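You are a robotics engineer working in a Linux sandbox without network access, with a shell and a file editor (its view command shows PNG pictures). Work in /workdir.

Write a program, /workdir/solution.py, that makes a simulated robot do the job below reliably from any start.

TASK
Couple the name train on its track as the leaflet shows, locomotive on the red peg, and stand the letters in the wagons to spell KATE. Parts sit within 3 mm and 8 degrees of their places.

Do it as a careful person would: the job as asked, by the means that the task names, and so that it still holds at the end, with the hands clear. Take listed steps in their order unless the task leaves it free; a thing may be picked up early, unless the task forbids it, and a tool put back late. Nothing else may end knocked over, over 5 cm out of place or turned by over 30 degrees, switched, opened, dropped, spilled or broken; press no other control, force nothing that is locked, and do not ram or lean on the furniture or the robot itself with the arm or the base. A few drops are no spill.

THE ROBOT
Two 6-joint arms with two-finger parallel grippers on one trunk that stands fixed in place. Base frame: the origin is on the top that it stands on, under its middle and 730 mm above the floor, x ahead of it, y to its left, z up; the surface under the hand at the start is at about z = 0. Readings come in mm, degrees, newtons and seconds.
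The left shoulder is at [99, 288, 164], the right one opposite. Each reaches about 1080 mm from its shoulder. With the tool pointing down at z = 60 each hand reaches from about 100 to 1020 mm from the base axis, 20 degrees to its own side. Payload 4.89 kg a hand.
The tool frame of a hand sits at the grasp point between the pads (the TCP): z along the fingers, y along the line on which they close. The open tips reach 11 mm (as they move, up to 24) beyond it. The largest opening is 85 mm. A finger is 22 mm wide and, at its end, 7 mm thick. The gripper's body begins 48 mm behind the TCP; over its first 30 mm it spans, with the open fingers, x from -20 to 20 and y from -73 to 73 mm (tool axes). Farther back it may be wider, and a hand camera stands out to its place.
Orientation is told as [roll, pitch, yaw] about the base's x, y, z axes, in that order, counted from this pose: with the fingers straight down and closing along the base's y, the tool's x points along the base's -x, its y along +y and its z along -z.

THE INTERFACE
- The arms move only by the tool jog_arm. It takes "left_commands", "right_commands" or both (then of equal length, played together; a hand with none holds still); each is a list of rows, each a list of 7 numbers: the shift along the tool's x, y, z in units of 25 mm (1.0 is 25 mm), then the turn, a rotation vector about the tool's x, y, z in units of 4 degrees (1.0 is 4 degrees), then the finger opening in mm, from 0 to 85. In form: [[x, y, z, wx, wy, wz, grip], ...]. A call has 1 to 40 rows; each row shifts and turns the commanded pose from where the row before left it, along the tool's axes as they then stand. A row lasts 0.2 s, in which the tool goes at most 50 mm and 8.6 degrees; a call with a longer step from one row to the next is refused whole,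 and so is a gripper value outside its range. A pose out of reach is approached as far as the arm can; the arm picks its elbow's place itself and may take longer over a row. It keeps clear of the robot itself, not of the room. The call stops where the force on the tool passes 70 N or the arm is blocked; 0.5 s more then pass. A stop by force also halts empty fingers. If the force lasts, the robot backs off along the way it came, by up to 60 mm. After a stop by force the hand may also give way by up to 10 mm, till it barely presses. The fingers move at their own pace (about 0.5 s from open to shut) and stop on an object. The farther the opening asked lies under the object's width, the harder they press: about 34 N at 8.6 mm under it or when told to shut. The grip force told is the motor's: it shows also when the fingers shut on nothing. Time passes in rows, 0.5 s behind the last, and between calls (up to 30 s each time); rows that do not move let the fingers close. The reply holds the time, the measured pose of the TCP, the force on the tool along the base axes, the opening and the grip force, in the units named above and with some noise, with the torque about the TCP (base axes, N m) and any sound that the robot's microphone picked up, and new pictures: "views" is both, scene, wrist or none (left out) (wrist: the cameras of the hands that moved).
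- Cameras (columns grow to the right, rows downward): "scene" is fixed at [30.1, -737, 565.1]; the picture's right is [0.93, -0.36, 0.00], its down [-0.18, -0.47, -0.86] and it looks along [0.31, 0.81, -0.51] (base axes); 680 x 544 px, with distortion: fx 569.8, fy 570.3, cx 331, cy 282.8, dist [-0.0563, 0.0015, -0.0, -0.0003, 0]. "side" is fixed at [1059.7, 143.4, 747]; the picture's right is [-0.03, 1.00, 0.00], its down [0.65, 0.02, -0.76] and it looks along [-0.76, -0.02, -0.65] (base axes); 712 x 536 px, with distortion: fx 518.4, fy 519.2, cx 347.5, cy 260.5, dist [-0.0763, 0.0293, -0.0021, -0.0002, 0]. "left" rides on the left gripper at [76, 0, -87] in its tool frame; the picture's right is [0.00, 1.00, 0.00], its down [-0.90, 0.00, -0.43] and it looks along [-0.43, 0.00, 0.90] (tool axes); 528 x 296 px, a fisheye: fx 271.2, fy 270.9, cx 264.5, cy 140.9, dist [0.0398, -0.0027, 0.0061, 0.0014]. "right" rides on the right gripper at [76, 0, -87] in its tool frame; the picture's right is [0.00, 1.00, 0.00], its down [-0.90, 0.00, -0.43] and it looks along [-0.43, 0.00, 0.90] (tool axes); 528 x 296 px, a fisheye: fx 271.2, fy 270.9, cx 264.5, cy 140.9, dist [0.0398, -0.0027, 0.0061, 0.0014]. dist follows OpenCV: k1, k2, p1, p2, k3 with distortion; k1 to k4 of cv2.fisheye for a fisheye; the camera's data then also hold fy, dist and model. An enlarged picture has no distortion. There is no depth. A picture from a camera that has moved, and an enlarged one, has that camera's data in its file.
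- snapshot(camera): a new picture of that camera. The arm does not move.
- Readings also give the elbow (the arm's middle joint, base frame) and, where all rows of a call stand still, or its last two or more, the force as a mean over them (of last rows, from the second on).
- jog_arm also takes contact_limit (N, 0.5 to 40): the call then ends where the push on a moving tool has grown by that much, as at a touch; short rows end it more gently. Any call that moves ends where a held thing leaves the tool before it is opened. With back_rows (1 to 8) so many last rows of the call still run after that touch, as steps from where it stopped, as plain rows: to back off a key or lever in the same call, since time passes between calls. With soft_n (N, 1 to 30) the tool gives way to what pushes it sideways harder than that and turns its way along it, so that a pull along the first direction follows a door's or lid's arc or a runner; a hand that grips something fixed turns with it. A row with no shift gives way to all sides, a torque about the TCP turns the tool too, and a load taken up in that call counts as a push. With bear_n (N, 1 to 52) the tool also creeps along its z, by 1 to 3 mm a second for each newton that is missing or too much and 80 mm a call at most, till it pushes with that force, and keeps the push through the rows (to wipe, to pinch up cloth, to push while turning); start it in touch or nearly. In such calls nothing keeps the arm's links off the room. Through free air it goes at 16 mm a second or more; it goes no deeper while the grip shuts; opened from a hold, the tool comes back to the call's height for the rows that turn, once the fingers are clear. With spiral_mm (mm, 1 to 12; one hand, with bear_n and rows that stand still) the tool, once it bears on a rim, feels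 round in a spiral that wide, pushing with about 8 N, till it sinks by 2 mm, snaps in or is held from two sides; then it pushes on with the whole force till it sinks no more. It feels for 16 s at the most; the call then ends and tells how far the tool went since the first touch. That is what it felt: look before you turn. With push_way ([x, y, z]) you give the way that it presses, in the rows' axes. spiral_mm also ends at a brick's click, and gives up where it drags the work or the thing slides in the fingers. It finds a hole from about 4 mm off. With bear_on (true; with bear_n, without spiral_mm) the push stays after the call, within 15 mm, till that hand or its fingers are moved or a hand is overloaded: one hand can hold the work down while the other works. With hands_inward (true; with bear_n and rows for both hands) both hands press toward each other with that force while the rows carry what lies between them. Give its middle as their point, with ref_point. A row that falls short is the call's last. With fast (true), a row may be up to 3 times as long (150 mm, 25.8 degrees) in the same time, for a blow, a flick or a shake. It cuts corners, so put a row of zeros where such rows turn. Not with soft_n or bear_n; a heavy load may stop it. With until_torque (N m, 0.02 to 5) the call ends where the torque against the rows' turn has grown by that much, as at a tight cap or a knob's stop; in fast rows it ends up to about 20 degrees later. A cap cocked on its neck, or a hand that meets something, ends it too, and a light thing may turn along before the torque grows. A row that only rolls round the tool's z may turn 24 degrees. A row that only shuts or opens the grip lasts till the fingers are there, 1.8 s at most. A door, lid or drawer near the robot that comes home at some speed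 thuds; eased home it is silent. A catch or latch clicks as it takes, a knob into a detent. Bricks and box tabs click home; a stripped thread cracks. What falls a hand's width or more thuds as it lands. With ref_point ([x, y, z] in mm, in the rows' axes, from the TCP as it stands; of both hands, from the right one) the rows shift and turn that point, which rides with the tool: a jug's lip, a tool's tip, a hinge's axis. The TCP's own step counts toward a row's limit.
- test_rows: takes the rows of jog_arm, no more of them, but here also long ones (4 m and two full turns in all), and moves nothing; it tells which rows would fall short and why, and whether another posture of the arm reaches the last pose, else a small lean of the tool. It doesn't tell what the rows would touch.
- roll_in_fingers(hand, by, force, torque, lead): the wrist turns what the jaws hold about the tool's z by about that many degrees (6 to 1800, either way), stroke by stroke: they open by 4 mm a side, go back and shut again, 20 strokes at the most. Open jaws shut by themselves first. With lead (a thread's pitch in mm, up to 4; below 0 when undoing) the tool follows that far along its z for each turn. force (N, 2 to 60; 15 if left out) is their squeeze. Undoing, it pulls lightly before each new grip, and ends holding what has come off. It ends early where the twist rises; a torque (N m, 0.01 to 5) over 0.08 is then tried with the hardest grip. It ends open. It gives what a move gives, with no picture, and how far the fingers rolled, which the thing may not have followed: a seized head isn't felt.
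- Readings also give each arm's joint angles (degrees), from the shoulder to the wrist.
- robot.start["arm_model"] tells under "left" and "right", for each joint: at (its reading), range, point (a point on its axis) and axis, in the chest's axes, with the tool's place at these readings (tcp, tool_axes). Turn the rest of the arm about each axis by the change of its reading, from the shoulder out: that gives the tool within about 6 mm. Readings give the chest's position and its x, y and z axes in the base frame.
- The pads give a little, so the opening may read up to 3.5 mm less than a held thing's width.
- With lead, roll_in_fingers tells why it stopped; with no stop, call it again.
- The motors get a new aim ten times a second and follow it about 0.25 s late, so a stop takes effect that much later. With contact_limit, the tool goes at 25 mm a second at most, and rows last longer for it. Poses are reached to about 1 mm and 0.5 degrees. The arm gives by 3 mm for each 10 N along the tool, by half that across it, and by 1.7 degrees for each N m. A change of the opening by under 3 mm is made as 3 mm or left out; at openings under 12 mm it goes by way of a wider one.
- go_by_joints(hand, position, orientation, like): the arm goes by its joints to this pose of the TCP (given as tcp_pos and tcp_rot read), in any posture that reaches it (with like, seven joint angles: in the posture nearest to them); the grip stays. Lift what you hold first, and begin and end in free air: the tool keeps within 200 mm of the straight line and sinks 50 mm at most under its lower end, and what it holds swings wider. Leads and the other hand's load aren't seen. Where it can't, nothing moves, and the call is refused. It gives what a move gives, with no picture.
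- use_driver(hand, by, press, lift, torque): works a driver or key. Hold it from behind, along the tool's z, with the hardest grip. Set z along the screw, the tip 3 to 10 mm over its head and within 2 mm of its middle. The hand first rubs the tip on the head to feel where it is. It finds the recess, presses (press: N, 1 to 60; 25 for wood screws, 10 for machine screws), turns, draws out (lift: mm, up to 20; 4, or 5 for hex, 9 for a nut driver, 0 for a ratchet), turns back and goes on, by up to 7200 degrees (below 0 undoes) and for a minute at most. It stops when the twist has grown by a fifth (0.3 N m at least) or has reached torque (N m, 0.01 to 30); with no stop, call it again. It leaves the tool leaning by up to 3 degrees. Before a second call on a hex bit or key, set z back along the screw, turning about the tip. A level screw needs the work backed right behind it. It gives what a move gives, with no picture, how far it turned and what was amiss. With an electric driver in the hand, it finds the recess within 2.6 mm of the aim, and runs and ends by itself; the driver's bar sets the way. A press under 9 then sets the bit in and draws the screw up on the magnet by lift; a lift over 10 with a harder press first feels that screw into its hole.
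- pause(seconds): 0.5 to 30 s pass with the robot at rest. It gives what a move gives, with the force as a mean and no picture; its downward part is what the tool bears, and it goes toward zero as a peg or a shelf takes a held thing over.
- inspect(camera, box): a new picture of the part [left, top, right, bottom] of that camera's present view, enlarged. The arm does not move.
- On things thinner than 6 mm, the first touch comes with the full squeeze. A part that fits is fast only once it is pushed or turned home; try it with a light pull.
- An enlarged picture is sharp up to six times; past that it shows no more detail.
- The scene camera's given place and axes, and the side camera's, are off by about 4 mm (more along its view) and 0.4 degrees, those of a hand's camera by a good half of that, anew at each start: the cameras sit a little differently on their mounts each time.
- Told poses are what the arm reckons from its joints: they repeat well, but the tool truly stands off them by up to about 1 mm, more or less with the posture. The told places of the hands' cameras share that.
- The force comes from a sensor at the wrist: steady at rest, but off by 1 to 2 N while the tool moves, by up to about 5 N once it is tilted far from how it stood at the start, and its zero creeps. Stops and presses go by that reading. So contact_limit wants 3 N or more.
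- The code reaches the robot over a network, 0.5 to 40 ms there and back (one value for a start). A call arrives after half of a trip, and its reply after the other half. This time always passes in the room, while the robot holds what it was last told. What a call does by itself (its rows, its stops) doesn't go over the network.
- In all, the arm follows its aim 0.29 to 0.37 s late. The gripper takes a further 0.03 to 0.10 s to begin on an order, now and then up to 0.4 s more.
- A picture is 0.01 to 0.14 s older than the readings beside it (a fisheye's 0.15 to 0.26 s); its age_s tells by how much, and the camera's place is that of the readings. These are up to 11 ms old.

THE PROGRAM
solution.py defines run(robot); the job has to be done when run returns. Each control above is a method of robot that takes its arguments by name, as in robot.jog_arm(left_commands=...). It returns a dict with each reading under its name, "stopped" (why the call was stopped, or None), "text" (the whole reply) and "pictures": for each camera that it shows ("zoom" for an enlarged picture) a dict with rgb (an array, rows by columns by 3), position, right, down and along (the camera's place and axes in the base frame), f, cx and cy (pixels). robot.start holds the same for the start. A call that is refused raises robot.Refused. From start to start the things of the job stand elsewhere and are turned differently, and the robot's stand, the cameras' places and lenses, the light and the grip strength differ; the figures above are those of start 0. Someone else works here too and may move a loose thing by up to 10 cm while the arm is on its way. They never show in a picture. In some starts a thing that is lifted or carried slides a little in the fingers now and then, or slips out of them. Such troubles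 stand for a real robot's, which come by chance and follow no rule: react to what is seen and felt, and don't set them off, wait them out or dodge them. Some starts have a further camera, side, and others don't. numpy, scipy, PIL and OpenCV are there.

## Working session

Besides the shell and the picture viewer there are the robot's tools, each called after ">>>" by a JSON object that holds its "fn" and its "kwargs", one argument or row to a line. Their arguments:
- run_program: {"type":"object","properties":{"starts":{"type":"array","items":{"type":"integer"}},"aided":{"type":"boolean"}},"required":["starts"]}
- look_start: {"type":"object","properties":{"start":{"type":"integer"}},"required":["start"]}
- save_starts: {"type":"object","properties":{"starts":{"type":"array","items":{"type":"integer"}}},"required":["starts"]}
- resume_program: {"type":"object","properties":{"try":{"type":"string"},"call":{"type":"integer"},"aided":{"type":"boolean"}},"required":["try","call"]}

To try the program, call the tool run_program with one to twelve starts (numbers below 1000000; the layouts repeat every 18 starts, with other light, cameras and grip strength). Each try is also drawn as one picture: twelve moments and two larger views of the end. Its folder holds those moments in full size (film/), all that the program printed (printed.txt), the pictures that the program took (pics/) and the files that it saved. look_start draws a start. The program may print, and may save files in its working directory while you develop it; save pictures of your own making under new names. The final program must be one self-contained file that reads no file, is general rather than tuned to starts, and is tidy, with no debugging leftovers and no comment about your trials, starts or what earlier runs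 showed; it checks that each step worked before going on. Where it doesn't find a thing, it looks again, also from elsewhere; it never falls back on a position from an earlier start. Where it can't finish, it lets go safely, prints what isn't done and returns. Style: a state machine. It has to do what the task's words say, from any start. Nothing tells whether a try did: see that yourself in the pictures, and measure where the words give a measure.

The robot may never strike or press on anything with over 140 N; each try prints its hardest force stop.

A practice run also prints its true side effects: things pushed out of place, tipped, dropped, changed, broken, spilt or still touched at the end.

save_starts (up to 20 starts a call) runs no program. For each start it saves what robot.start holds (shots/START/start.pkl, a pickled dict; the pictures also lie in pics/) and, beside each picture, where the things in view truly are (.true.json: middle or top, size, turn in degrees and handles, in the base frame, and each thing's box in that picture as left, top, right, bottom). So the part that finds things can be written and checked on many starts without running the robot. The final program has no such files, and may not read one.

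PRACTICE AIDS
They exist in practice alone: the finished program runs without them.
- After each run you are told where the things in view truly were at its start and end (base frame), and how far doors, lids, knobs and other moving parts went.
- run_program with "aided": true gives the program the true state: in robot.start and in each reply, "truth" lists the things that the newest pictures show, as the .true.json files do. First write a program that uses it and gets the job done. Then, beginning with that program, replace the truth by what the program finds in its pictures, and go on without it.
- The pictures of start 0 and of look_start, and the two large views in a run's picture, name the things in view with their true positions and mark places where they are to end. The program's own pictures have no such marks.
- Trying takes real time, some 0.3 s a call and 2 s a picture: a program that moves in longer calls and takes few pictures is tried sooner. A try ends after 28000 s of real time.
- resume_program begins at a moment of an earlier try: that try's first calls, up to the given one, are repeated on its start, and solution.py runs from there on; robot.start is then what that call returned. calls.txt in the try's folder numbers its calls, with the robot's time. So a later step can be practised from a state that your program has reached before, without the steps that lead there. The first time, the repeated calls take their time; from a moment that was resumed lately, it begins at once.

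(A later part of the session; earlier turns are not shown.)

```bash
cd /workdir && cat dev/t.sh && W=170 dev/t.sh 016_start75 700 780 | head -90
```

```text
#!/bin/sh
# t.sh run t0 t1 [exclude-regex]
awk -v a=$2 -v b=$3 '{t=substr($1,2)+0} t>=a && t<=b' /workdir/runs/$1/trace.txt | grep -v "${4:-seen }" | cut -c1-${W:-135}
[709]   travel right [ 315. -415.  104.] tilt 0 True
[709]   view 100
[709]     find T s0.80 sh1.00 d [-0.47  1.18  0.08  0.48  0.35 -0.05]
[709]     fit T s0.67 sh1.00 d [-0.23  0.44  0.46 -0.35  0.26 -0.07]
[711]   feel right to [ 315.8 -415.2   84.3] off [-0.5 -0.4 -0.4] F [0.0, -0.3, -0.3]
[715]   feel right to [ 315.8 -415.1   49.3] off [-0.4  0.3  0.8] F [0.4, -0.5, -0.4]
[716]   grip 0 -> 8.2 F [0.4, -0.1, -0.1]
[718]   feel right to [ 315.3 -414.9   64.1] off [-0.2 -0.  -0.3] F [0.4, 0.8, -0.4]
[718] PUT_IN_PLACE step 7 call 380 
[722]   STOPPED stopped in row 17 (right hand): the held thing left the tool; the commanded pose is now the measured one
[722] RECOVER step 7 call 382 the arm was stopped on its way
[724] LOOK_ROUND step 7 call 384 
[727]   travel right [ 333. -217.  352.] tilt 5 True
[729]   grip 85 -> 85.0 F [0.2, 0.4, -1.0]
[729]   view 101
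[729]     find E s0.68 sh1.00 d [-0.31 -0.72  0.05  2.08  1.    2.43]
[729]     fit T s0.53 sh1.00 d [ 0.98  1.52  0.07  1.42 -0.98 -0.21]
[729]     fit T s0.53 sh1.00 d [-0.98 -1.53  0.07 -1.42  0.98 -0.2 ]
[729]     fit T s0.69 sh1.00 d [ 0.31 -0.62  0.36 -0.13 -0.07 -0.04]
[729]     fit T s0.53 sh1.00 d [-0.97 -1.51  0.06 -1.42  0.98 -0.26]
[729]     fit T s0.53 sh1.00 d [ 0.97  1.51  0.06  1.42 -0.98 -0.27]
[729]     fit T s0.69 sh1.00 d [-0.33  0.66  0.38  0.16  0.07 -0.02]
[729]     fit E s0.57 sh1.00 d [ 0.34 -0.11 -0.24  0.35 -0.06 -0.27]
[729]     fit E s0.43 sh1.00 d [-0.37  0.12 -0.19 -0.3   0.06  0.26]
[729]     fit E s0.46 sh1.00 d [ 0.04 -0.01  0.07 -0.05  0.    0.14]
[729] INSPECT step 7 call 388 
[736]   travel right [ 326. -157.  142.] tilt 7 True
[736]   view 102
[736]     fit track s0.74 sh0.22 d [-0.31  0.07  0.13  0.01 -0.    0.17]
[739]   travel right [ 292. -163.  188.] tilt 18 True
[739]   view 103
[739]     fit track s0.75 sh0.24 d [-0.3   0.17  0.07  0.03  0.01  0.19]
[739]     fit locomotive s0.62 sh0.98 d [-0.9  -0.62 -0.07  0.06  1.17 -0.77]
[739]     fit locomotive s0.26 sh0.95 d [-0.06 -0.15  0.05 -0.66  0.19  0.14]
[739]   home? True locomotive [-0.9  -0.62 -0.07  0.06  1.17 -0.77]
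[741]   travel right [303. -93. 175.] tilt 18 True
[741]   view 104
[741]     fit track s0.69 sh0.20 d [-0.01  0.24  0.1   0.04  0.02  0.25]
[741]     fit locomotive s0.54 sh0.61 d [-0.92 -0.51  0.02  0.12  0.15 -0.29]
[741]     fit wagon s0.69 sh0.76 d [-0.45 -0.51  0.03 -0.24  0.25  0.54]
[741]     fit wagon s0.63 sh0.73 d [ 0.02  0.01 -0.03 -0.01 -0.05  0.04]
[741]   home? True wagon [-0.45 -0.51  0.03 -0.24  0.25  0.54]
[744]   travel right [311. -32. 175.] tilt 18 True
[744]   view 105
[744]     fit track s0.72 sh0.22 d [-0.01  0.24  0.03  0.06  0.02  0.24]
[744]     fit wagon s0.60 sh0.59 d [-1.01 -0.45  0.04 -0.11  0.05  0.53]
[744]     fit wagon s0.66 sh0.77 d [-0.79 -0.42 -0.25 -0.39  0.12  0.19]
[744]     fit wagon s0.61 sh0.72 d [-0.09  0.01 -0.09 -0.06  0.07  0.11]
[744]   home? True wagon [-0.79 -0.42 -0.25 -0.39  0.12  0.19]
[747]   travel right [319.  30. 175.] tilt 18 True
[747]   view 106
[747]     fit track s0.72 sh0.23 d [-0.3   0.08  0.11  0.04  0.01  0.23]
[747]     fit wagon s0.61 sh0.57 d [-1.01 -0.19  0.01 -0.08  0.02  0.2 ]
[747]     fit wagon s0.68 sh0.93 d [ 0.26 -0.52  0.14 -0.13  0.15 -0.12]
[747]     fit wagon s0.64 sh0.88 d [-0.07  0.05 -0.13 -0.04  0.02  0.1 ]
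[747]   home? True wagon [ 0.26 -0.52  0.14 -0.13  0.15 -0.12]
[749]   travel right [327.  91. 175.] tilt 18 True
[749]   view 107
[749]     fit track s0.75 sh0.20 d [-0.33 -0.25  0.19  0.    0.    0.21]
[749]     fit wagon s0.67 sh0.71 d [ 0.09 -0.58  0.06 -0.02  0.02 -0.11]
[749]     fit wagon s0.70 sh0.94 d [-0.11 -0.16 -0.07 -0.2  -0.04  0.43]
[749]     fit wagon s0.63 sh0.93 d [-0.02  0.02 -0.07 -0.04 -0.03  0.13]
[749]   home? True wagon [-0.11 -0.16 -0.07 -0.2  -0.04  0.43]
[754]   travel right [ 373. -102.  207.] tilt 18 True
[754]   view 108
[754]     fit track s0.68 sh0.20 d [ 0.01  0.53  0.08 -0.04 -0.02  0.24]
[754]     fit wagon s0.71 sh0.75 d [-0.58 -0.32 -0.04  0.03  0.01  0.44]
[754]     fit K s0.78 sh0.87 d [ 0.24 -0.35  0.25 -0.42 -0.04 -0.24]
[754]     fit K s0.16 sh0.86 d [ 0.29  0.21  0.01  0.21 -0.27  0.21]
[754]   home? True K [ 0.24 -0.35  0.25 -0.42 -0.04 -0.24]
[757]   travel right [380. -41. 206.] tilt 18 True
[757]   view 109
[757]     fit track s0.73 sh0.23 d [ 0.01  0.27  0.   -0.03 -0.02  0.25]
[757]     fit wagon s0.67 sh0.76 d [-1.12 -0.12 -0.02  0.02  0.02  0.04]
[757]     fit A s0.77 sh0.84 d [-0.42 -0.16  0.06 -0.54  0.2  -0.54]
[757]   home? True A [-0.42 -0.16  0.06 -0.54  0.2  -0.54]
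[757] CHOOSE step 7 call 412 
[757] EXAMINE step 7 call 412 T [ 452.8 -239.4   26.8] yaw -24.3 tilt 105.0 up [ 0.76 -0.6  -0.26]
[761]   travel right [ 469. -297.  191.] tilt 19 True
[761]   view 110
[761]     find T s0.65 sh1.00 d [-1.4   5.23  2.28  1.69  0.26 -2.82]
[761]     find E s0.56 sh0.84 d [-2.55 -3.03  2.76 -1.45  1.35  0.14]
[761]     fit T s0.65 sh1.00 d [-1.37 -0.09  0.55 -0.2  -5.42  0.54]
[761]     fit T s0.65 sh1.00 d [1.39 0.07 0.56 0.16 5.4  0.47]
[761]     fit T s0.57 sh1.00 d [ 0.26 -0.   -0.13 -0.01  0.03 -0.01]
[761]     fit E s0.38 sh0.86 d [ 0.28 -0.78 -1.26 -0.39 -0.34 -2.27]
[761]     fit E s0.33 sh0.78 d [-0.47  0.53 -1.22  1.08  0.7   1.2 ]
[761]     fit E s0.37 sh0.68 d [ 0.37  0.66 -0.64  0.03  0.05 -1.77]
[761] MAKE_PLAN step 7 call 415 T [ 455.6 -240.3   22.5] yaw 156.1 tilt 103.1 up [-0.79  0.56 -0.23]
[761]   OVER no hand finds a way to take the part
```

View /workdir/runs/016_start75/film.png

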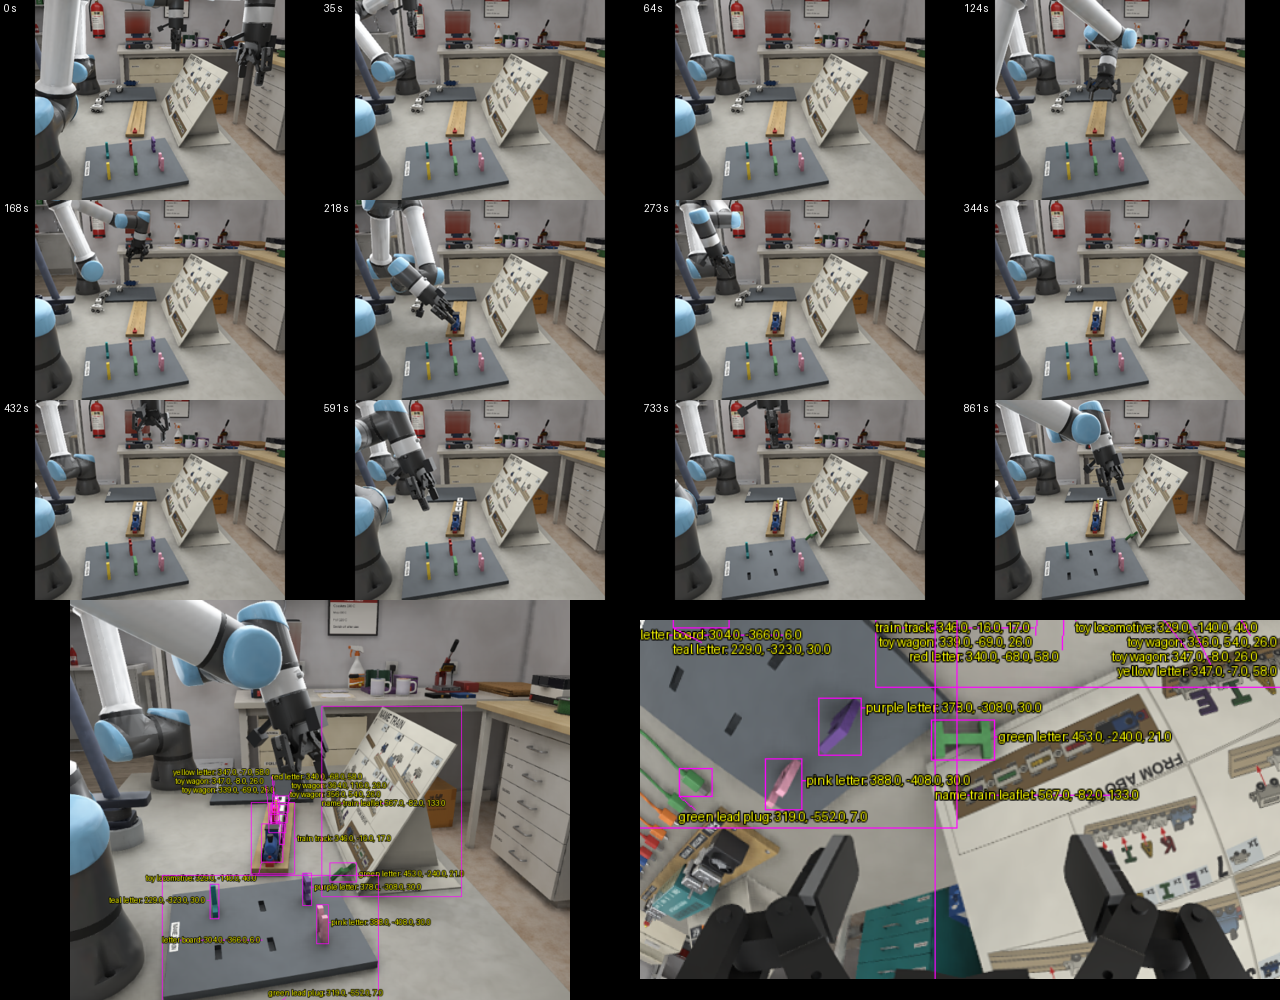

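```bash
cd /workdir && cat src/e_cell.py
```

```text
# ------------------------------------------------------------------------------------- train

STEPS = ['locomotive'] + ['wagon'] * len(WORD) + list(WORD)
TRACK_SLACK = [1.5, 1.5, 0.7, 0.15, 0.1, 0.25]
PLAY = [2.5, 0.7, 0.3, 0.4, 0.3, 1.2]
SEATED = spread_of([1.5, 1.5, 1.5, 2, 2, 2])


class Train:
    """The track and the parts that are in their places on it, by the number of their step."""

    def __init__(self, track):
        self.track, self.anchor, self.parts = track, track.pose, {}

    @staticmethod
    def step_before(step):
        """The step whose part the one of this step is joined to; below zero for the track."""
        return step - (len(WORD) if STEPS[step] in WORD else 1)

    def is_ready_for(self, step):
        return step not in self.parts and (step == 0 or self.step_before(step) in self.parts)

    def goal(self, step):
        """Where the part of a step belongs: on the track with its ring on the last peg, or in its wagon's slot."""
        support = self.parts.get(self.step_before(step))
        if STEPS[step] in WORD:
            return support.pose @ pose(SLOT_FLOOR * Z)
        ring = np.array([TRACK_PEG + 2 * sum(HITCH[kind] for kind in STEPS[:step]), 0, GROOVE_FLOOR])
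        if support:
            peg_at = apply(inverse(self.track.pose) @ support.pose, HITCH[support.kind] * X)
            ring[:2] = np.clip(ring[0], peg_at[0] - 0.3, peg_at[0] + 0.3), peg_at[1] / 2
        return self.track.pose @ pose(ring + HITCH[STEPS[step]] * X)

    def is_home(self, step, part):
        return within(self.goal(step), part.pose, 2.0 if part.kind in HITCH else 3.5, 5)

    def move_to(self, where):
        """Takes the track, with all that is on it, to be at this pose."""
        change = where @ inverse(self.track.pose)
        for thing in (self.track, *self.parts.values()):
            thing.pose = change @ thing.pose

    def measure_track(self, view):
        """The track as a picture of its peg shows it. Its long edges fit anywhere, so all places along it are tried."""
        seen = view.find(self.track, [self.track.pose], 12, spread_of([20, 20, 6, 1, 1, 3]), 1)
        return best_of(view.fit(self.track, spread_of([1] * 6), seen.pose @ pose(along * X)) for along in range(-21, 22, 3))

    def sight(self, view, step):
        """Measures the track and what the part of this step is joined to; tells whether they are as known."""
        axes, before = self.anchor[:3, :3], self.step_before(step)
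        seen = view.fit(self.track, spread_of(TRACK_SLACK, axes), self.anchor)
        found = seen.merit > GOOD_ENOUGH
        if found:
            self.move_to(seen.pose)
        if before in self.parts:
            support = self.parts[before]
            seen = view.fit(support, spread_of(PLAY, axes), self.goal(before))
            if seen.merit > GOOD_ENOUGH:
                # The track's long edges do not tell where along it the camera is, but a vehicle does.
                self.move_to(shifted(self.track.pose, axes[:, 0] * (axes[:, 0] @ (seen.middle - support.middle))))
                support.pose = seen.pose
            found = seen.merit > GOOD_ENOUGH or found and seen.shown < 0.3
        return found

    def shows_home(self, view, step, part):
        """Whether the picture shows this part in the place of this step, and the right way round."""
        view.blockers.append(part)
        self.sight(view, step)
        seen = view.fit(part, SEATED, self.goal(step))
        from_the_side = abs(unit(view.eye - seen.middle) @ seen.pose[:3, 1]) > 0.25
        if seen.merit < PLAIN or (from_the_side and part.kind not in TWO_FACED
                                  and view.fit(part, SEATED, seen.half_turned()).merit > seen.merit + 0.05):
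            return False
        part.pose = seen.pose
        return self.is_home(step, part)

    def take_out(self, step):
        """Strikes a part from the train, with all that is joined to it; returns these parts."""
        joined = [later for later in self.parts if self.step_before(later) == step]
        return [self.parts.pop(step)] + [part for later in joined for part in self.take_out(later)]


# --------------------------------------------------------------------------------- workplace

TRAVEL_HEIGHT = 92.0
MOST_WAYS = 4
ALL_ROUND = np.arange(0, 360, 30)
FIRST_VIEWS = [(445, 0), (215, 0), (215, 210), (445, 210), (445, 420), (215, 420),
               (445, -210), (215, -210), (215, -420), (445, -420)]
FURTHER_VIEWS = list(itertools.product((100, 330, 570), range(-525, 526, 210)))
SPOTS = list(itertools.product(range(180, 560, 30), range(-420, 421, 30)))
MAST = beads((-35, 0, 20), (-35, 0, 800), 3, 40)


class Workplace:
    """What is known of the table, and how the hands get about on it without touching anything."""

    def __init__(self, robot):
        self.hands = [Hand(robot, side) for side in ('left', 'right')]
        self.leaflet = self.train = None
        self.loose = []
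        self.clutter = {}
        self.used_eyes = []

    @property
    def fixtures(self):
        train = [self.train.track, *self.train.parts.values()] if self.train else []
        return train + ([self.leaflet] if self.leaflet else [])

    @property
    def time(self):
        return max(hand.time for hand in self.hands)

    @property
    def loads(self):
        return [hand.load for hand in self.hands if hand.load]

    @property
    def loose_parts(self):
        return [thing for thing in self.loose if thing.kind in STEPS]

    def other(self, hand):
        return self.hands[hand is self.hands[0]]

    def room(self, hand, tool, opening, load=(), absent=None, handled=None):
        """How much more room than it needs the arm has at this pose, with the other arm at rest.

        load holds the balls of what is carried, in the tool's frame. The absent thing counts as gone,
        and the fingers may touch the handled one.
        """
        posture = hand.linkage.posture(tool)
        if posture is None:
            return -np.inf
        fingers, palm = carried(tool, np.vstack([finger_balls(round(opening)), *load])), carried(tool, PALM_BALLS)
        gripper, arm = np.vstack([fingers, palm]), np.vstack([palm, posture.wrist, posture.forearm])
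        rooms = [room_between(gripper, posture.root) - 22, room_between(posture.wrist, posture.root) - 30,
                 room_between(np.vstack([fingers, arm]), self.other(hand).balls_at_rest) - 25, room_between(arm, MAST),
                 room_between(gripper, posture.forearm), (arm[:, 2] - arm[:, 3]).min() - BOARD_HEIGHT - 4]
        for thing in self.fixtures + self.loose:
            if thing is not absent:
                rooms.append(thing.room_to(arm) - (9 if thing is self.leaflet else 6))
                if thing is not handled:
                    rooms.append(thing.room_to(fingers) - (5 if thing is self.leaflet else 1))
        return min(rooms)

    def ways(self, hand, start, goal, opening, load=(), absent=None):
        """Clear paths that rise from start, cross above the parts and come down on the goal, the lowest first."""
        def raised(tool, height):
            balls = carried(tool, np.vstack([finger_balls(round(opening)), PALM_BALLS, *load]))
            return shifted(tool, max(0.0, height - (balls[:, 2] - balls[:, 3]).min()) * Z)

        def is_clear(path, least, load):
            return all(self.room(hand, tool, opening, load, absent) >= least for tool in path)

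        if hand.linkage.posture(goal) is None:
            return
        leaving, arriving = (min(0.0, self.room(hand, tool, opening, (), absent) - 1) for tool in (start, goal))
        for extra, detour in ((8, False), (50, False), (130, False), (8, True), (220, False), (50, True), (320, False)):
            up, over = raised(start, TRAVEL_HEIGHT + extra), raised(goal, TRAVEL_HEIGHT + extra)
            stations = [up, hand.halfway, over] if detour else [up, over]
            cross = [tool for a, b in zip(stations, stations[1:]) for tool in hand.linkage.route(a, b)]
            rise, sink = line(start, up), line(over, goal)
            if (all(raised(tool, TRAVEL_HEIGHT)[2, 3] == tool[2, 3] for tool in cross)
                    and is_clear(cross, min(leaving, arriving), load) and is_clear(rise, leaving, ()) and is_clear(sink, arriving, ())):
                yield rise + [up] + cross + [over] + sink

    def travel(self, hand, goal):
        """Takes the hand to the goal; tells whether there was a way."""
        other = self.other(hand)
        if goal is not hand.rest:
            self.park(other)
        load = [carried(inverse(hand.tool), hand.load.balls)] if hand.load else []
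        for path in itertools.islice(self.ways(hand, hand.aim, goal, max(hand.width, hand.opening), load), MOST_WAYS):
            apart = min(room_between(hand.balls(tool), other.balls(other.tool)) for tool in path[::-2])
            if apart > 10 and hand.reaches(path):
                if not hand.follow(path):
                    raise Mishap('the arm was stopped on its way')
                return True
        return False

    def park(self, hand):
        if not within(hand.tool, hand.rest, 10, 10) and not self.travel(hand, hand.rest):
            raise Mishap(f'the {hand.side} arm finds no way to its rest')

    def view(self, hand, target, radius):
        postures = filter(None, (each.linkage.posture(each.tool) for each in self.hands))
        return hand.view(target, radius, [Screen(posture.root) for posture in postures] + self.fixtures + self.loads)

    def look(self, target, radius, distance, slant, bearings=ALL_ROUND, hands=None):
        """Goes to see the target from one of these bearings, by choice from a new place; returns a View or None."""
        def hand_effort(hand):
            at_rest = within(hand.tool, hand.rest, 10, 10)
            return np.linalg.norm(target - hand.linkage.foot) + 250 * at_rest + 1000 * bool(hand.load)

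        def tool_effort(tool):
            used = sum(np.linalg.norm(eye - (tool @ hand.mount)[:3, 3]) < 50 for eye in self.used_eyes)
            return hand.linkage.effort(hand.aim, tool) + angle_between(tool[:3, 2], -Z) / 4 + 50 * used

        for hand in hands or sorted(self.hands, key=hand_effort):
            directions = [turn(Z, bearing) @ turn(Y, slant) @ -Z for bearing in bearings]
            tools = [hand.aiming_at(target, direction, distance, over) for direction in directions for over in (False, True)]
            tools = (tool for tool in sorted(tools, key=tool_effort) if self.sees(hand, tool, target))
            for tool in itertools.islice(tools, 5):
                if self.travel(hand, tool):
                    if not hand.load and hand.opening < WIDE_OPEN:
                        hand.grip(WIDE_OPEN)
                    self.used_eyes.append((hand.tool @ hand.mount)[:3, 3])
                    return self.view(hand, target, radius)
        return None

    def sees(self, hand, tool, target):
        """Whether the hand has room at this pose, and a free sight of the target from there."""
        if self.room(hand, tool, WIDE_OPEN) < 12:
            return False
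        sight = beads((tool @ hand.mount)[:3, 3], target, 10, 20)
        arms = np.vstack([hand.linkage.posture(tool).root, self.other(hand).balls_at_rest])
        return room_between(sight, arms) > 0 and not (self.leaflet and self.leaflet.room_to(sight) < 0)

    def overlook(self, place, slant):
        """Takes note of all that lies round this place on the table; returns the View or None."""
        view = self.look(np.r_[place, 20.0], 175, 450, slant)
        if view:
            self.take_note(view)
            self.clutter.update(view.clutter(SPOTS, 48))
        return view

    def take_note(self, view, sought=None):
        """Brings the list of loose things up to date with a picture, in which the sought one ought to show."""
        shown = [thing for thing in self.loose if thing is sought or view.shows(thing.corners).mean() > 0.9]
        self.loose = [thing for thing in self.loose if thing not in shown]
        again = [view.find(thing, [thing.pose], 8, LOOSE / 4, 1) for thing in shown]
        found = [thing for kind in (*HITCH, *LETTER_PAINTS) for thing in view.discover(kind)]
        for thing in sorted(found + again, key=lambda thing: -thing.merit):
            rivals = [old for old in self.loose if coincide(old, thing) or old.kind == thing.kind != 'wagon']
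            if thing.merit > 0.7 * GOOD_ENOUGH and self.is_loose(thing) and all(old.merit < thing.merit for old in rivals):
                self.loose = [old for old in self.loose if old not in rivals] + [thing]

    def is_loose(self, thing):
        parts = self.train.parts.values() if self.train else []
        return not any(coincide(thing, part) for part in (*parts, *self.loads))

    def topmost(self, part):
        """The loose part that has to be lifted off this one first, else this one itself."""
        for _ in STEPS:
            above = np.insert(apply(part.pose, part.shape.edges) + 6 * Z, 3, 0.0, axis=1)
            part = next((thing for thing in self.loose_parts if thing is not part and thing.room_to(above) < -1.2), part)
        return part

    def avoid(self, place):
        self.clutter = {spot: clutter for spot, clutter in self.clutter.items() if np.linalg.norm(spot - place[:2]) > 70}

    def free_spots(self, near):
        """Places on the table that looked bare and have room round them, the best first."""
        spots = [spot for spot, clutter in self.clutter.items() if clutter < 0.03
                 and all(thing.room_to(np.array([[*spot, 25, 35]])) > 30 for thing in self.fixtures + self.loose)]
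        return sorted(spots, key=lambda spot: np.linalg.norm(spot - near[:2]) + 1e4 * self.clutter[spot])


def coincide(a, b):
    """Whether two sightings are so near that they cannot be two things."""
    return np.linalg.norm(a.middle - b.middle) < (23 if (a.kind in HITCH) == (b.kind in HITCH) else 12)


# ---------------------------------------------------------------------------------- planning

HOVER = 55.0
MOST_LEAN = 64.0
MOST_DEAD_ENDS = 3


@dataclass
class Plan:
    """How a part is moved: to its place in the train, or first to the pose called stop."""
    hand: Hand
    grasp: Grasp
    stop: np.ndarray = None


class Planner:
    """Chooses the hand and the grasp for a part; tried lists (where the part lay, grasp) of earlier plans."""

    def __init__(self, place, part, tried):
        self.place, self.part, self.dead_ends = place, part, Counter()
        self.tried = [grasp for middle, grasp in tried if grasp and np.linalg.norm(middle - part.middle) < 15]

    def plan(self, goal):
        """A way to the goal, else to a stop from which it can be reached; with no goal, to any free spot."""
        picks = self.picks(self.part.pose, self.part)
        direct = [] if goal is None else self.direct(picks, goal)
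        plans = itertools.chain(direct, self.indirect(picks, goal))
        return next((plan for plan in plans if self.can_do(plan, goal if plan.stop is None else plan.stop)), None)

    def picks(self, where, handled=None):
        """The hands and grasps that have room at the part in this pose, with what speaks against each."""
        picks = []
        for hand, grasp in itertools.product(self.place.hands, GRASPS[self.part.kind]):
            room = self.room_at(hand, grasp, where, grasp.opening, handled)
            if room >= 0:
                cost = grasp.cost + 1.4 * sum(map(grasp.likeness, self.tried)) + 2 * max(0, 1 - room / 8)
                picks.append((cost + self.strain(hand, where @ grasp.tool), hand, grasp))
        return sorted(picks, key=lambda pick: pick[0])

    def room_at(self, hand, grasp, where, opening, handled=None):
        """The least room that the hand has in coming to the part in this pose and closing on it."""
        tool = where @ grasp.tool
        tips, bottom = carried(tool, finger_balls(grasp.width)), apply(where, self.part.shape.corners)[:, 2].min()
        if angle_between(tool[:3, 2], -Z) > MOST_LEAN or (tips[:, 2] - tips[:, 3]).min() < bottom + 0.5:
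            return -np.inf
        room = np.inf
        for back, width in ((0, grasp.width), (0, opening), (HOVER / 2, opening), (HOVER, opening)):
            if room >= 0:
                room = min(room, self.place.room(hand, backed(tool, back), width, (), None if handled else self.part, handled))
        return room

    @staticmethod
    def strain(hand, tool):
        return 6 * max(0, hand.linkage.posture(tool).stretch - 0.6) + max(0, angle_between(tool[:3, 2], -Z) - 25) / 20

    def fits(self, hand, grasp, where):
        """Whether the hand has room to put the part down at this pose and to let go."""
        return self.room_at(hand, grasp, where, grasp.width + 10) >= 0

    def direct(self, picks, goal):
        picks = [(cost + self.strain(hand, goal @ grasp.tool), hand, grasp) for cost, hand, grasp in picks if self.fits(hand, grasp, goal)]
        return [Plan(hand, grasp) for _, hand, grasp in sorted(picks, key=lambda pick: pick[0])[:12]]

    def lie(self, up):
        """How far the part is from standing when this direction of it points up; a flat letter counts as farther."""
        return angle_between(up, Z) + 60 * abs(up[1]) * (self.part.kind not in HITCH)

    def stops(self, where, picks, spots, worst):
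        """For the part in this pose: plans that put it on one of the spots, and the pose in which it then rests.

        The most upright come first. It may be let go a little tipped, the way in which its base is wide, since it rocks back.
        """
        shape, axes = self.part.shape, where[:3, :3]
        for rest in (rest for rest in shape.rests if self.lie(rest) < worst):
            for tip in (0, -19, 19) if abs(rest[1]) < 0.5 and rest[2] > -0.5 else (0,):
                up = turn(X if self.part.kind in HITCH else Y, tip) @ rest
                suited = [(hand, grasp) for _, hand, grasp in picks if angle_between(grasp.tool[:3, 2], -up) < MOST_LEAN]
                for spot, yaw in itertools.product(spots, (0, 45, -45, 90, -90, 135, -135, 180)):
                    stop = shape.lying(spot, turn(Z, yaw) @ swing(axes @ up, Z) @ axes)
                    promising = [pick for pick in suited if self.dead_ends[pick] < MOST_DEAD_ENDS][:10]
                    plans = (Plan(hand, grasp, stop) for hand, grasp in promising if self.fits(hand, grasp, stop))
                    if plans := list(itertools.islice(plans, 2)):
                        yield plans, shape.lying(spot, swing(stop[:3, :3] @ rest, Z) @ stop[:3, :3])

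    def indirect(self, picks, goal=None):
        """Plans that put the part on a free spot: upright if it can be, else nearer to that, else as it lies."""
        part = self.part
        spots = self.place.free_spots(part.middle if goal is None else (part.middle + goal[:3, 3]) / 2)[:12]
        for plans, settled in self.stops(part.pose, picks, spots, self.lie(part.pose[2, :3]) + 25):
            if goal is None or self.leads_on(settled, goal):
                yield from plans

    def leads_on(self, where, goal):
        """Whether the part can be taken from this pose to its goal, or at least be turned toward upright."""
        picks, spot = self.picks(where), apply(where, self.part.shape.middle)[:2]
        return (any(self.fits(hand, grasp, goal) for _, hand, grasp in picks)
                or any(self.stops(where, picks, [spot], self.lie(where[2, :3]) - 30)))

    def can_do(self, plan, where):
        """Whether there are ways to the part and on from there, and the arm reaches all along them."""
        def first_in_reach(paths):
            for path in itertools.islice(paths, MOST_WAYS):
                self.place.park(self.place.other(hand))
                if hand.reaches(path):
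                    return path
            return None

        hand, grasp, part = plan.hand, plan.grasp, self.part
        at_part, at_end = part.pose @ grasp.tool, where @ grasp.tool
        above, load = backed(at_part, HOVER), [carried(inverse(at_part), part.balls)]
        there = first_in_reach(way + line(above, at_part) for way in self.place.ways(hand, hand.aim, above, grasp.opening))
        self.dead_ends[hand, grasp] += 1 if there else MOST_DEAD_ENDS
        return there and first_in_reach(there + way for way in self.place.ways(hand, at_part, at_end, grasp.width, load, part))
```

```bash
cd /workdir && cat src/d_arm.py
```

```text
# -------------------------------------------------------------------------------------- arms

DOWN = np.diag([-1.0, 1.0, -1.0])
WIDE_OPEN = 85.0
LONGEST_ROW = (46.0, 8.2)


def finger_reach(width):
    """How far the finger tips stand beyond the TCP at this opening."""
    return np.sqrt(57.15 ** 2 - (width / 2 - 5) ** 2) - 32.3


def hand_body(width):
    """The gripper in its tool frame, for what it hides from its own camera."""
    inner, tip = width / 2, finger_reach(width)
    solids = [Solid(None, box((-38, 38), (-45, 45), (-150, -75))), Solid(None, box((-20, 20), (-35, 35), (-75, -48)))]
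    for side in (-1, 1):
        joint = box((-15, 15), (inner + 2, inner + 28), (tip - 34,))
        pieces = (box((-11.5, 11.5), (inner, inner + 8), (tip - 39, tip + 0.7)),
                  np.vstack([box((-8, 8), (inner + 7, inner + 15), (tip - 4,)), joint]),
                  np.vstack([box((-20, 20), (5, 73), (-70,)), joint]))
        solids += [Solid(None, piece * (1, side, 1)) for piece in pieces]
    return Body(solids)


@functools.cache
def finger_balls(width):
    """Balls that fill the two fingers, in the tool frame."""
    inner, tip = width / 2, finger_reach(width)
    finger = np.vstack([beads((-8, inner + 3.5, tip - back), (8, inner + 3.5, tip - back), 3.5, 4) for back in (3.3, 10, 18, 28)]
                       + [beads((-3, inner + 10, tip - back), (3, inner + 10, tip - back), radius, 2)
                          for back, radius in ((10, 5), (20, 7))]
                       + [beads((0, inner + 14, tip - 36), (0, inner / 3 + 38, -52), 16, 3)])
    return np.vstack([finger, finger * (1, -1, 1, 1)])


PALM_BALLS = np.vstack([beads((0, -45, -66), (0, 45, -66), 22, 5), beads((0, 0, -102), (0, 0, -135), 42, 2),
                        beads((-40, -8, -92), (-40, 8, -92), 18, 2), beads((-40, 0, -110), (60, 0, -110), 20, 2),
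                        beads((83, -8, -99), (83, 8, -99), 21, 2)])


@dataclass
class Posture:
    """An arm at one tool pose: the balls that fill its fixed end, its forearm and its wrist."""
    root: np.ndarray
    forearm: np.ndarray
    wrist: np.ndarray
    stretch: float


@dataclass
class Screen:
    """Balls that stand in the way of sight."""
    balls: np.ndarray

    def hides(self, points, eye):
        offsets = self.balls[:, :3] - eye
        along = (unit(points - eye) @ offsets.T).clip(0, np.linalg.norm(points - eye, axis=1, keepdims=True))
        nearest = unit(points - eye)[:, None] * along[..., None]
        return (np.linalg.norm(nearest - offsets, axis=2) < self.balls[:, 3]).any(1)


class Linkage:
    """The geometry of one arm, in the elbow-up posture that it starts in."""

    def __init__(self, start, side):
        model = start['arm_model'][side]
        foot, shoulder, _, elbow, bend, twist, _ = np.array(model['point']) + start['chest position']
        inward = unit(shoulder - foot)
        wrist = np.array(model['point'][6]) + start['chest position']
        tcp = np.array(model['tcp']) + start['chest position']
        self.sign = 1 if side == 'left' else -1
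        self.foot = foot
        self.shoulder_offset = (shoulder - foot) @ inward
        self.wrist_offset = (twist - foot) @ inward
        self.upper = np.linalg.norm(np.cross(elbow - shoulder, inward))
        self.lower = np.linalg.norm(np.cross(bend - elbow, inward))
        self.knuckle = (wrist - twist) @ unit(model['axis'][5]) * self.sign
        self.tool = (tcp - twist) @ np.array(model['tool_axes'][2])

    def axes(self, wrist, pointing):
        """The arm's forward and inward directions and the axis of its fifth joint."""
        x, y = (wrist - self.foot)[:2]
        heading = np.arctan2(y, x) + self.sign * np.arcsin(min(1, self.wrist_offset / np.hypot(x, y)))
        forward = np.array([np.cos(heading), np.sin(heading), 0])
        right = np.array([forward[1], -forward[0], 0])
        return forward, self.sign * right, unit(np.cross(right, pointing))

    def coordinates(self, tool):
        """A tool pose as the wrist's bearing, radius and height, the pointing direction and the spin."""
        wrist = tool[:3, 3] - self.tool * tool[:3, 2]
        fifth = self.axes(wrist, tool[:3, 2])[2]
        x, y = (wrist - self.foot)[:2]
        spin = np.arctan2(-fifth @ tool[:3, 1], -fifth @ tool[:3, 0])
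        return np.r_[np.arctan2(y, x), np.hypot(x, y), wrist[2], tool[:3, 2], spin]

    def tool_pose(self, coordinates):
        bearing, radius, height, *pointing, spin = coordinates
        pointing = unit(pointing)
        wrist = np.r_[self.foot[:2] + radius * np.array([np.cos(bearing), np.sin(bearing)]), height]
        fifth = self.axes(wrist, pointing)[2]
        x = np.sin(spin) * np.cross(pointing, fifth) - np.cos(spin) * fifth
        return pose(wrist + self.tool * pointing, np.c_[x, np.cross(pointing, x), pointing])

    def posture(self, tool):
        """The Posture for a tool pose, or None where the joints do not reach it."""
        pointing = tool[:3, 2]
        wrist = tool[:3, 3] - self.tool * pointing
        forward, inward, fifth = self.axes(wrist, pointing)
        twist = wrist - self.knuckle * fifth
        bend = twist - self.wrist_offset * inward
        out, up = (bend - self.foot) @ forward, bend[2] - self.foot[2]
        span = np.hypot(out, up)
        if (not 140 < span < self.upper + self.lower - 14 or (wrist - self.foot) @ forward < 60
                or abs(pointing @ inward) > 0.93 or fifth @ tool[:3, 0] > np.cos(np.radians(9))):
            return None
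        rise = np.arctan2(up, out) + np.arccos((self.upper ** 2 + span ** 2 - self.lower ** 2) / (2 * self.upper * span))
        elbow = self.foot + self.upper * (np.cos(rise) * forward + np.sin(rise) * Z)
        side = self.shoulder_offset * inward
        root = [beads(self.foot * (1, 1, 0.1), self.foot * (1, 1, 0.4), 72, 2), beads(self.foot * (1, 1, 0.7), self.foot * (1, 1, 1.1), 62, 2),
                beads(self.foot + side / 2, self.foot + side, 64, 2), beads(self.foot + side, elbow + side, 54, 9)]
        forearm = [beads(elbow + side, elbow, 60, 3), beads(elbow, bend, 42, 10)]
        wrists = [beads(bend - 15 * inward, twist, 42, 4), beads(twist - 15 * fifth, wrist, 42, 3),
                  beads(wrist - 15 * pointing, wrist + 80 * pointing, 42, 3)]
        return Posture(np.vstack(root), np.vstack(forearm), np.vstack(wrists), span / (self.upper + self.lower))

    def effort(self, start, end):
        """About how many rows the way from start to end takes."""
        change = np.abs(self.coordinates(end) - self.coordinates(start))
        return max(gap(start, end)[0] / LONGEST_ROW[0], np.degrees(change[[0, 3, 4, 5, 6]].sum()) / LONGEST_ROW[1])

    def route(self, start, end):
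        """Tool poses from start to end that swing round the arm's foot and keep the last joint in range."""
        stations = np.linspace(self.coordinates(start), self.coordinates(end), int(4 * self.effort(start, end)) + 2)
        poses = [start, *map(self.tool_pose, stations[1:-1]), end]
        poses = [p for a, b in zip(poses, poses[1:]) for p in line(a, b)]
        kept = [start]
        for here, following in zip(poses, poses[1:]):
            if not within(kept[-1], following, *LONGEST_ROW):
                kept.append(here)
        return kept[1:] + [end]


def carried(p, balls):
    return np.c_[apply(p, balls[:, :3]), balls[:, 3]]


def room_between(a, b):
    return (cdist(a[:, :3], b[:, :3]) - a[:, 3:] - b[:, 3]).min()


def line(start, end, step=35.0):
    """Poses along the straight way from start to end, at most step mm and 8 degrees apart."""
    twist = to_twist(inverse(start) @ end)
    count = int(max(np.linalg.norm(twist[:3]) / step, np.linalg.norm(twist[3:]) / 8)) + 1
    return [start @ from_twist(twist * (i + 1) / count) for i in range(count)]


def backed(tool, distance):
    return shifted(tool, -distance * tool[:3, 2])


class Mishap(Exception):
    """A step did not go as planned."""


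class Hand:
    """One arm with its gripper and its camera; load is the thing it holds, at hold in the tool's frame."""

    def __init__(self, robot, side):
        self.robot, self.side = robot, side
        self.linkage = Linkage(robot.start, side)
        self.load = self.hold = None
        self.opening, self.offset = WIDE_OPEN, np.zeros(3)
        self.read(robot.start)
        self.aim = self.tool
        self.lens = robot.start['pictures'][side]
        axes = Rotation.from_matrix(np.array([self.lens[name] for name in ('right', 'down', 'along')]).T).as_matrix()
        self.mount = inverse(self.tool) @ pose(self.lens['position'], axes)
        self.rest = pose((125, 150 * self.linkage.sign, 650), turn(Z, -50 * self.linkage.sign) @ DOWN)
        self.halfway = pose((310, 60 * self.linkage.sign, 240), DOWN)
        self.balls_at_rest = self.balls(self.rest)

    def read(self, reply):
        rotation = Rotation.from_euler('xyz', reply[self.side + '_tcp_rot'], degrees=True).as_matrix()
        self.tool = pose(reply[self.side + '_tcp_pos'] + self.offset, rotation @ DOWN)
        self.time = reply['time_s']
        self.width = float(np.clip(reply[self.side + '_gripper_width'], 0, WIDE_OPEN))
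        if self.load:
            self.load.pose = self.tool @ self.hold

    def rows(self, path):
        twists = [to_twist(inverse(a) @ b) for a, b in zip([self.aim, *path], path)]
        return {self.side + '_commands': [[*map(float, twist / np.repeat([25, 4], 3)), float(self.opening)] for twist in twists]}

    def reaches(self, path):
        """Whether the robot says that it can follow this path."""
        try:
            reply = self.robot.test_rows(**self.rows([path[i] for i in np.unique(np.linspace(0, len(path) - 1, 40).astype(int))]))
        except self.robot.Refused:
            return False
        return 'fall short' not in reply['text']

    def follow(self, path, **options):
        """Moves the tool along the path and lets it settle; tells whether it got to the end."""
        path = [*path, path[-1], path[-1]]
        for first in range(0, len(path), 40):
            stretch = path[first:first + 40]
            reply = self.robot.jog_arm(**self.rows(stretch), **options)
            self.read(reply)
            self.aim = stretch[-1] if within(stretch[-1], self.tool, 0.9, 0.5) and not reply['stopped'] else self.tool
            if reply['stopped'] or not within(stretch[-1], self.tool, 5, 3):
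                return False
        return True

    def feel_to(self, goal, step, force=8.0):
        """Goes straight to the goal unless it touches something; tells how far short it ended."""
        self.follow(line(self.aim, goal, step), contact_limit=force)
        return np.linalg.norm(self.tool[:3, 3] - goal[:3, 3])

    def grip(self, opening):
        self.opening = opening
        self.read(self.robot.jog_arm(**self.rows([self.aim])))

    def take(self, thing, hold):
        self.load, self.hold, thing.pose = thing, hold, self.tool @ hold

    def balls(self, tool):
        posture = self.linkage.posture(tool)
        balls = [carried(tool, np.vstack([finger_balls(round(self.width)), PALM_BALLS]))]
        return np.vstack(balls + ([posture.root, posture.forearm, posture.wrist] if posture else []))

    def aiming_at(self, target, direction, distance, over):
        """The tool pose from which the camera looks this way at the target; over turns the hand about."""
        right = unit(np.cross(Z, direction)) * (1 if over else -1)
        camera = pose(target - distance * direction, np.c_[right, np.cross(direction, right), direction])
        return camera @ pose(rotation=turn(X, -9)) @ inverse(self.mount)

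    def view(self, target, radius, blockers):
        """An enlarged picture of what lies within this radius of the target."""
        local = apply(inverse(self.tool @ self.mount), target)
        size = np.array(self.lens['rgb'].shape[1::-1])
        half = int(np.clip(self.lens['f'] * np.arctan2(radius, np.linalg.norm(local)), 44, size[1] // 2))
        middle = (self.lens['cx'], self.lens['cy']) + self.lens['f'] * np.radians(angle_between(local, Z)) * unit(local[:2])
        middle = np.clip(middle.round(), half, size - half)
        reply = self.robot.inspect(camera=self.side, box=[int(v) for v in (*(middle - half), *(middle + half))])
        own = Thing('hand', self.tool, hand_body(self.width))
        return View(reply['pictures']['zoom'], self.tool @ self.mount, [own, *blockers])

    def calibrate(self, track, looks):
        """Corrects the camera's mount so that these (camera pose, track as seen) agree; returns the track's pose.

        The arm's readings get an offset by which the red peg stays where it is known, so both arms agree on it.
        """
        def misfits(values):
            twist, place = values[:6], nudged(track.pose, values[6:], track.landmark)
            rows = [twist / np.repeat([2.5, 0.3], 3), np.r_[place[2, 3] / 0.6, place[:2, 2] / 0.002]]
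            for camera, seen in looks:
                corrected = camera @ from_twist(twist) @ inverse(camera) @ seen.pose
                scale = np.linalg.cholesky(seen.spread + ARM_ERROR / 2)
                rows.append(np.linalg.solve(scale, offset_of(corrected, place, track.landmark)))
            return np.concatenate(rows)

        values = least_squares(misfits, np.zeros(12), loss='soft_l1', f_scale=2.0).x
        self.mount = self.mount @ from_twist(values[:6])
        found = nudged(track.pose, values[6:], track.landmark)
        shift = np.r_[track.landmark[:2], track.shape.landmark[2]] - apply(found, track.shape.landmark)
        self.offset, self.linkage.foot = self.offset + shift, self.linkage.foot + shift
        self.aim, self.tool = shifted(self.aim, shift), shifted(self.tool, shift)
        return shifted(found, shift)


@dataclass(eq=False)
class Grasp:
    """A way to hold a part: the tool's pose in the part's frame, the width held, and how ill it is liked."""
    tool: np.ndarray
    width: float
    opening: float
    cost: float

    def likeness(self, other):
        """From 0 to 3: whether both close the same way, come to the same place, and open as wide."""
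        same_place = np.allclose(self.tool[:3, 2:], other.tool[:3, 2:])
        return abs(self.tool[:3, 1] @ other.tool[:3, 1]) + same_place + (self.opening == other.opening)


# Each grip: the axis along which the fingers close, the width held, where the tips go, the way they point,
# by how much they may lean from that, and its cost. A part's first grip is the usual one; the slanting
# ones turn a part that has fallen over, and the rest only take it to where there is more room.
ASLANT, ANY_LEAN, SOME_LEAN = -Y - Z, (-15, 15, -28, 28), (-22, 22)


def letter_grips(top):
    """Grips by a letter's faces, and from its foot to its top, which lies so far to the side."""
    return [(Y, 8, (0, 0, 20), -Z, ANY_LEAN, 0),
            (Y, 8, (0, 0, 22), -X - Z, (-10, 10), 4), (Y, 8, (0, 0, 28), Z - X, (), 5), (Z, 51, (top - 4, 4.5, 25.5), -X - Y, (), 6),
            (Y, 8, (-3, 0, 24), -X, (-15, 15), 8), (Y, 8, (0, 0, 30), Z, SOME_LEAN, 8), (Z, 51, (top, -3, 25.5), -Y, SOME_LEAN, 8),
            (Z, 51, (-10, -3, 25.5), -Y, (), 8.5), (Z, 51, (10, -3, 25.5), -Y, (), 8.5)]


def side_grips(width, height):
    return [(X, width, (0, 4.5, height), ASLANT, (), 5), (X, width, (0, -3, height + 11), -Y, SOME_LEAN, 8)]


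GRIPS = {
    'wagon': [(Y, 26, (0, 0, 19.5), -Z, (*ANY_LEAN, -40, 40), 0),
              (X, 46, (0, 5, 25.5), ASLANT, (-4, -12), 5), (X, 73.9, (-1, -6.5, 18), Z - Y, (-10, 10), 5),
              (X, 46, (0, 7, 20), -Y, (), 8), (Z, 29.5, (0, 0, 15.2), -Y, SOME_LEAN, 8),
              (Y, 38, (0, 0, 17), Z, SOME_LEAN, 8), (X, 73.9, (-1, 0, 19), Z, (), 9)],
    'locomotive': [(Y, 23.2, (-7, 0, 21.5), -Z, (-15, -28), 0),
                   (X, 64.2, (-0.2, -1.5, 32), ASLANT, (-11, 11), 5), (X, 65, (0, -2.5, 45.5), Z - Y, (), 5),
                   (X, 64.2, (-0.2, -2, 36), -Y, (), 8), (Z, 57, (20, 0, 28.5), -Y, SOME_LEAN, 8),
                   (Y, 38, (0, 0, 18), Z, SOME_LEAN, 8)],
    'K': letter_grips(9) + side_grips(34, 42.5),
    'A': letter_grips(0) + [(X, 34, (0, -3, 8), -Y, SOME_LEAN, 8), (X, 24, (0, -3, 35), -Y, (), 9)],
    'T': letter_grips(0) + side_grips(34, 39.5),
    'E': letter_grips(0) + side_grips(30, 39.5)}


def grasps_of(kind):
    """A part's grips from either side, with each lean, with the camera either way, and opened wide or narrowly."""
    grasps = []
    for axis, width, tip, way, leans, cost in GRIPS[kind]:
        mirrors = itertools.product(*((1, -1) if share else (1,) for share in way[:2]), (1,))
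        for mirror, lean, sense in itertools.product(mirrors, (0, *leans), (1, -1)):
            pointing = turn(axis, lean) @ unit(way) * mirror
            lifted = (tip - 9 * abs(np.sin(np.radians(lean))) * unit(way)) * mirror
            tool = pose(lifted - finger_reach(width) * pointing, np.c_[np.cross(sense * axis, pointing), sense * axis, pointing])
            unliked = 0 if cost else 3 * (sense < 0) if kind in HITCH else sense > 0
            grasps += [Grasp(tool, width, min(width + play, WIDE_OPEN), cost + abs(lean) / 12 + unliked + extra)
                       for play, extra in ((22, 0), (11, 1))]
    return grasps


GRASPS = {kind: grasps_of(kind) for kind in GRIPS}
```

```bash
cd /workdir && cat dev/m.sh dev/rep.py dev/o_fall.py dev/r.sh; dev/m.sh 016_start75 3 520 101 110 111 112 113 114; W=170 dev/t.sh 016_start75 0 60 zzzz | grep -i leaflet | head
```

```text
#!/bin/sh
# m.sh run cols size n n n -> dev/a.png
r=$1; c=$2; z=$3; shift 3
python3 - "$r" "$c" "$z" "$@" <<'PY'
import sys, cv2, numpy as np
r,c,z=sys.argv[1],int(sys.argv[2]),int(sys.argv[3]); ims=[]
for n in sys.argv[4:]:
    rr=r
    if ':' in n: s,n=n.split(':'); rr=r.split('_')[0]+'_start'+s
    im=cv2.resize(cv2.imread(f'/workdir/runs/{rr}/v{int(n):03d}.jpg'),(z,z),interpolation=cv2.INTER_AREA); cv2.putText(im,n,(5,20),0,0.7,(0,255,0),2); ims.append(im)
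while len(ims)%c: ims.append(ims[0]*0)
cv2.imwrite('/workdir/dev/a.png',np.vstack([np.hstack(ims[i:i+c]) for i in range(0,len(ims),c)]))
PY
import sys; sys.path.insert(0,'dev')
from common import *
g=load('a_geometry.py','b_parts.py','c_vision.py','d_arm.py','e_cell.py','f_job.py'); globals().update(g)
np.set_printoptions(suppress=True,linewidth=200)
def rec(run,n): return pickle.load(open(f'runs/{run}/v{n:03d}.pkl','rb'))
def view_of(d,blockers=None):
    pic=dict(rgb=cv2.imdecode(d['png'],1),f=d['f'],cx=d['cx'],cy=d['cy'])
    B=[Thing(k,p,hand_body(d['width']) if k=='hand' else None) for k,p in d['blockers']]
    v=View(pic,d['camera'],B if blockers is None else B[:1]+blockers); v.rgb=pic['rgb']; return v
from o_plan import *
import os; ONLY=eval(os.environ.get("ONLY","()"))
rng=np.random.default_rng(int(sys.argv[1])); bad=0
for it in range(int(sys.argv[2])):
    s=int(rng.integers(18)); job=setup(s,s); P=job.place; step=int(rng.choice(eval(os.environ.get('STEPS','range(9)'))))
    for k in range(step):
        job.step=k; job.part=min(job.candidates(),key=job.awkwardness); job.part.pose=job.train.goal(k); job.accept()
    job.step=step; part=job.part=min(job.candidates(),key=job.awkwardness); a,b=part.middle,job.train.goal(step)[:3,3]
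    while True:
        up=part.shape.rests[rng.integers(1,len(part.shape.rests))]; R=turn(Z,rng.uniform(0,360))@swing(up,Z)
        c=a+(b-a)*rng.uniform(0,1)+rng.normal(0,35,3); c[2]=0
        part.pose=pose(c-R@part.shape.middle,R); part.pose[2,3]-=part.corners[:,2].min()
        if all(t.room_to(part.balls)>0 for t in P.fixtures+P.loose if t is not part) and np.linalg.norm(c[:2]-(99,288))>130 and np.linalg.norm(c[:2]-(99,-288))>130: break
    if ONLY and it not in ONLY: continue
    out=[f'{it} L{s} st{step} {part.kind} {part.middle.round()} tilt{part.tilt:.0f}']; t0=time.time(); ok=False
    for rep in range(5):
        n=len(Planner(P,part,[]).picks(part.pose,part)); st=job.make_plan()
        if st!=job.pick:
            out.append(f'FAIL picks {n} rooms '+' '.join(f'{t.kind}:{t.room_to(part.balls):.0f}' for t in P.fixtures+P.loose if t is not part and t.room_to(part.balls)<40)); break
        G=job.plan.grasp; out.append(f"{job.plan.hand.side[0]}{G.width:.0f}({n})")
        if job.plan.stop is None: ok=True; break
        S=job.plan.stop; rest=part.shape.rests[(part.shape.rests@S[2,:3]).argmax()]; part.pose=part.shape.lying(apply(S,part.shape.middle)[:2],swing(S[:3,:3]@rest,Z)@S[:3,:3]); out[-1]+=f'>{part.tilt:.0f}'
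    bad+=not ok
    if not ok or time.time()-t0>8 or len(sys.argv)>3: print(f'{time.time()-t0:.0f}s',*out,flush=True)
print('bad',bad)
#!/bin/sh
# r.sh script args...
cd /workdir; f=$1; shift
python3 -c "import sys; sys.path.insert(0,'dev'); exec(compile(open('dev/$f').read(),'$f','exec'))" "$@"
[4] FIND_LEAFLET step None call 2 
[12]     seen leaflet [568.3 -84.9 131.8] yaw -90.7 tilt 0.1 s0.96 sh0.97
```

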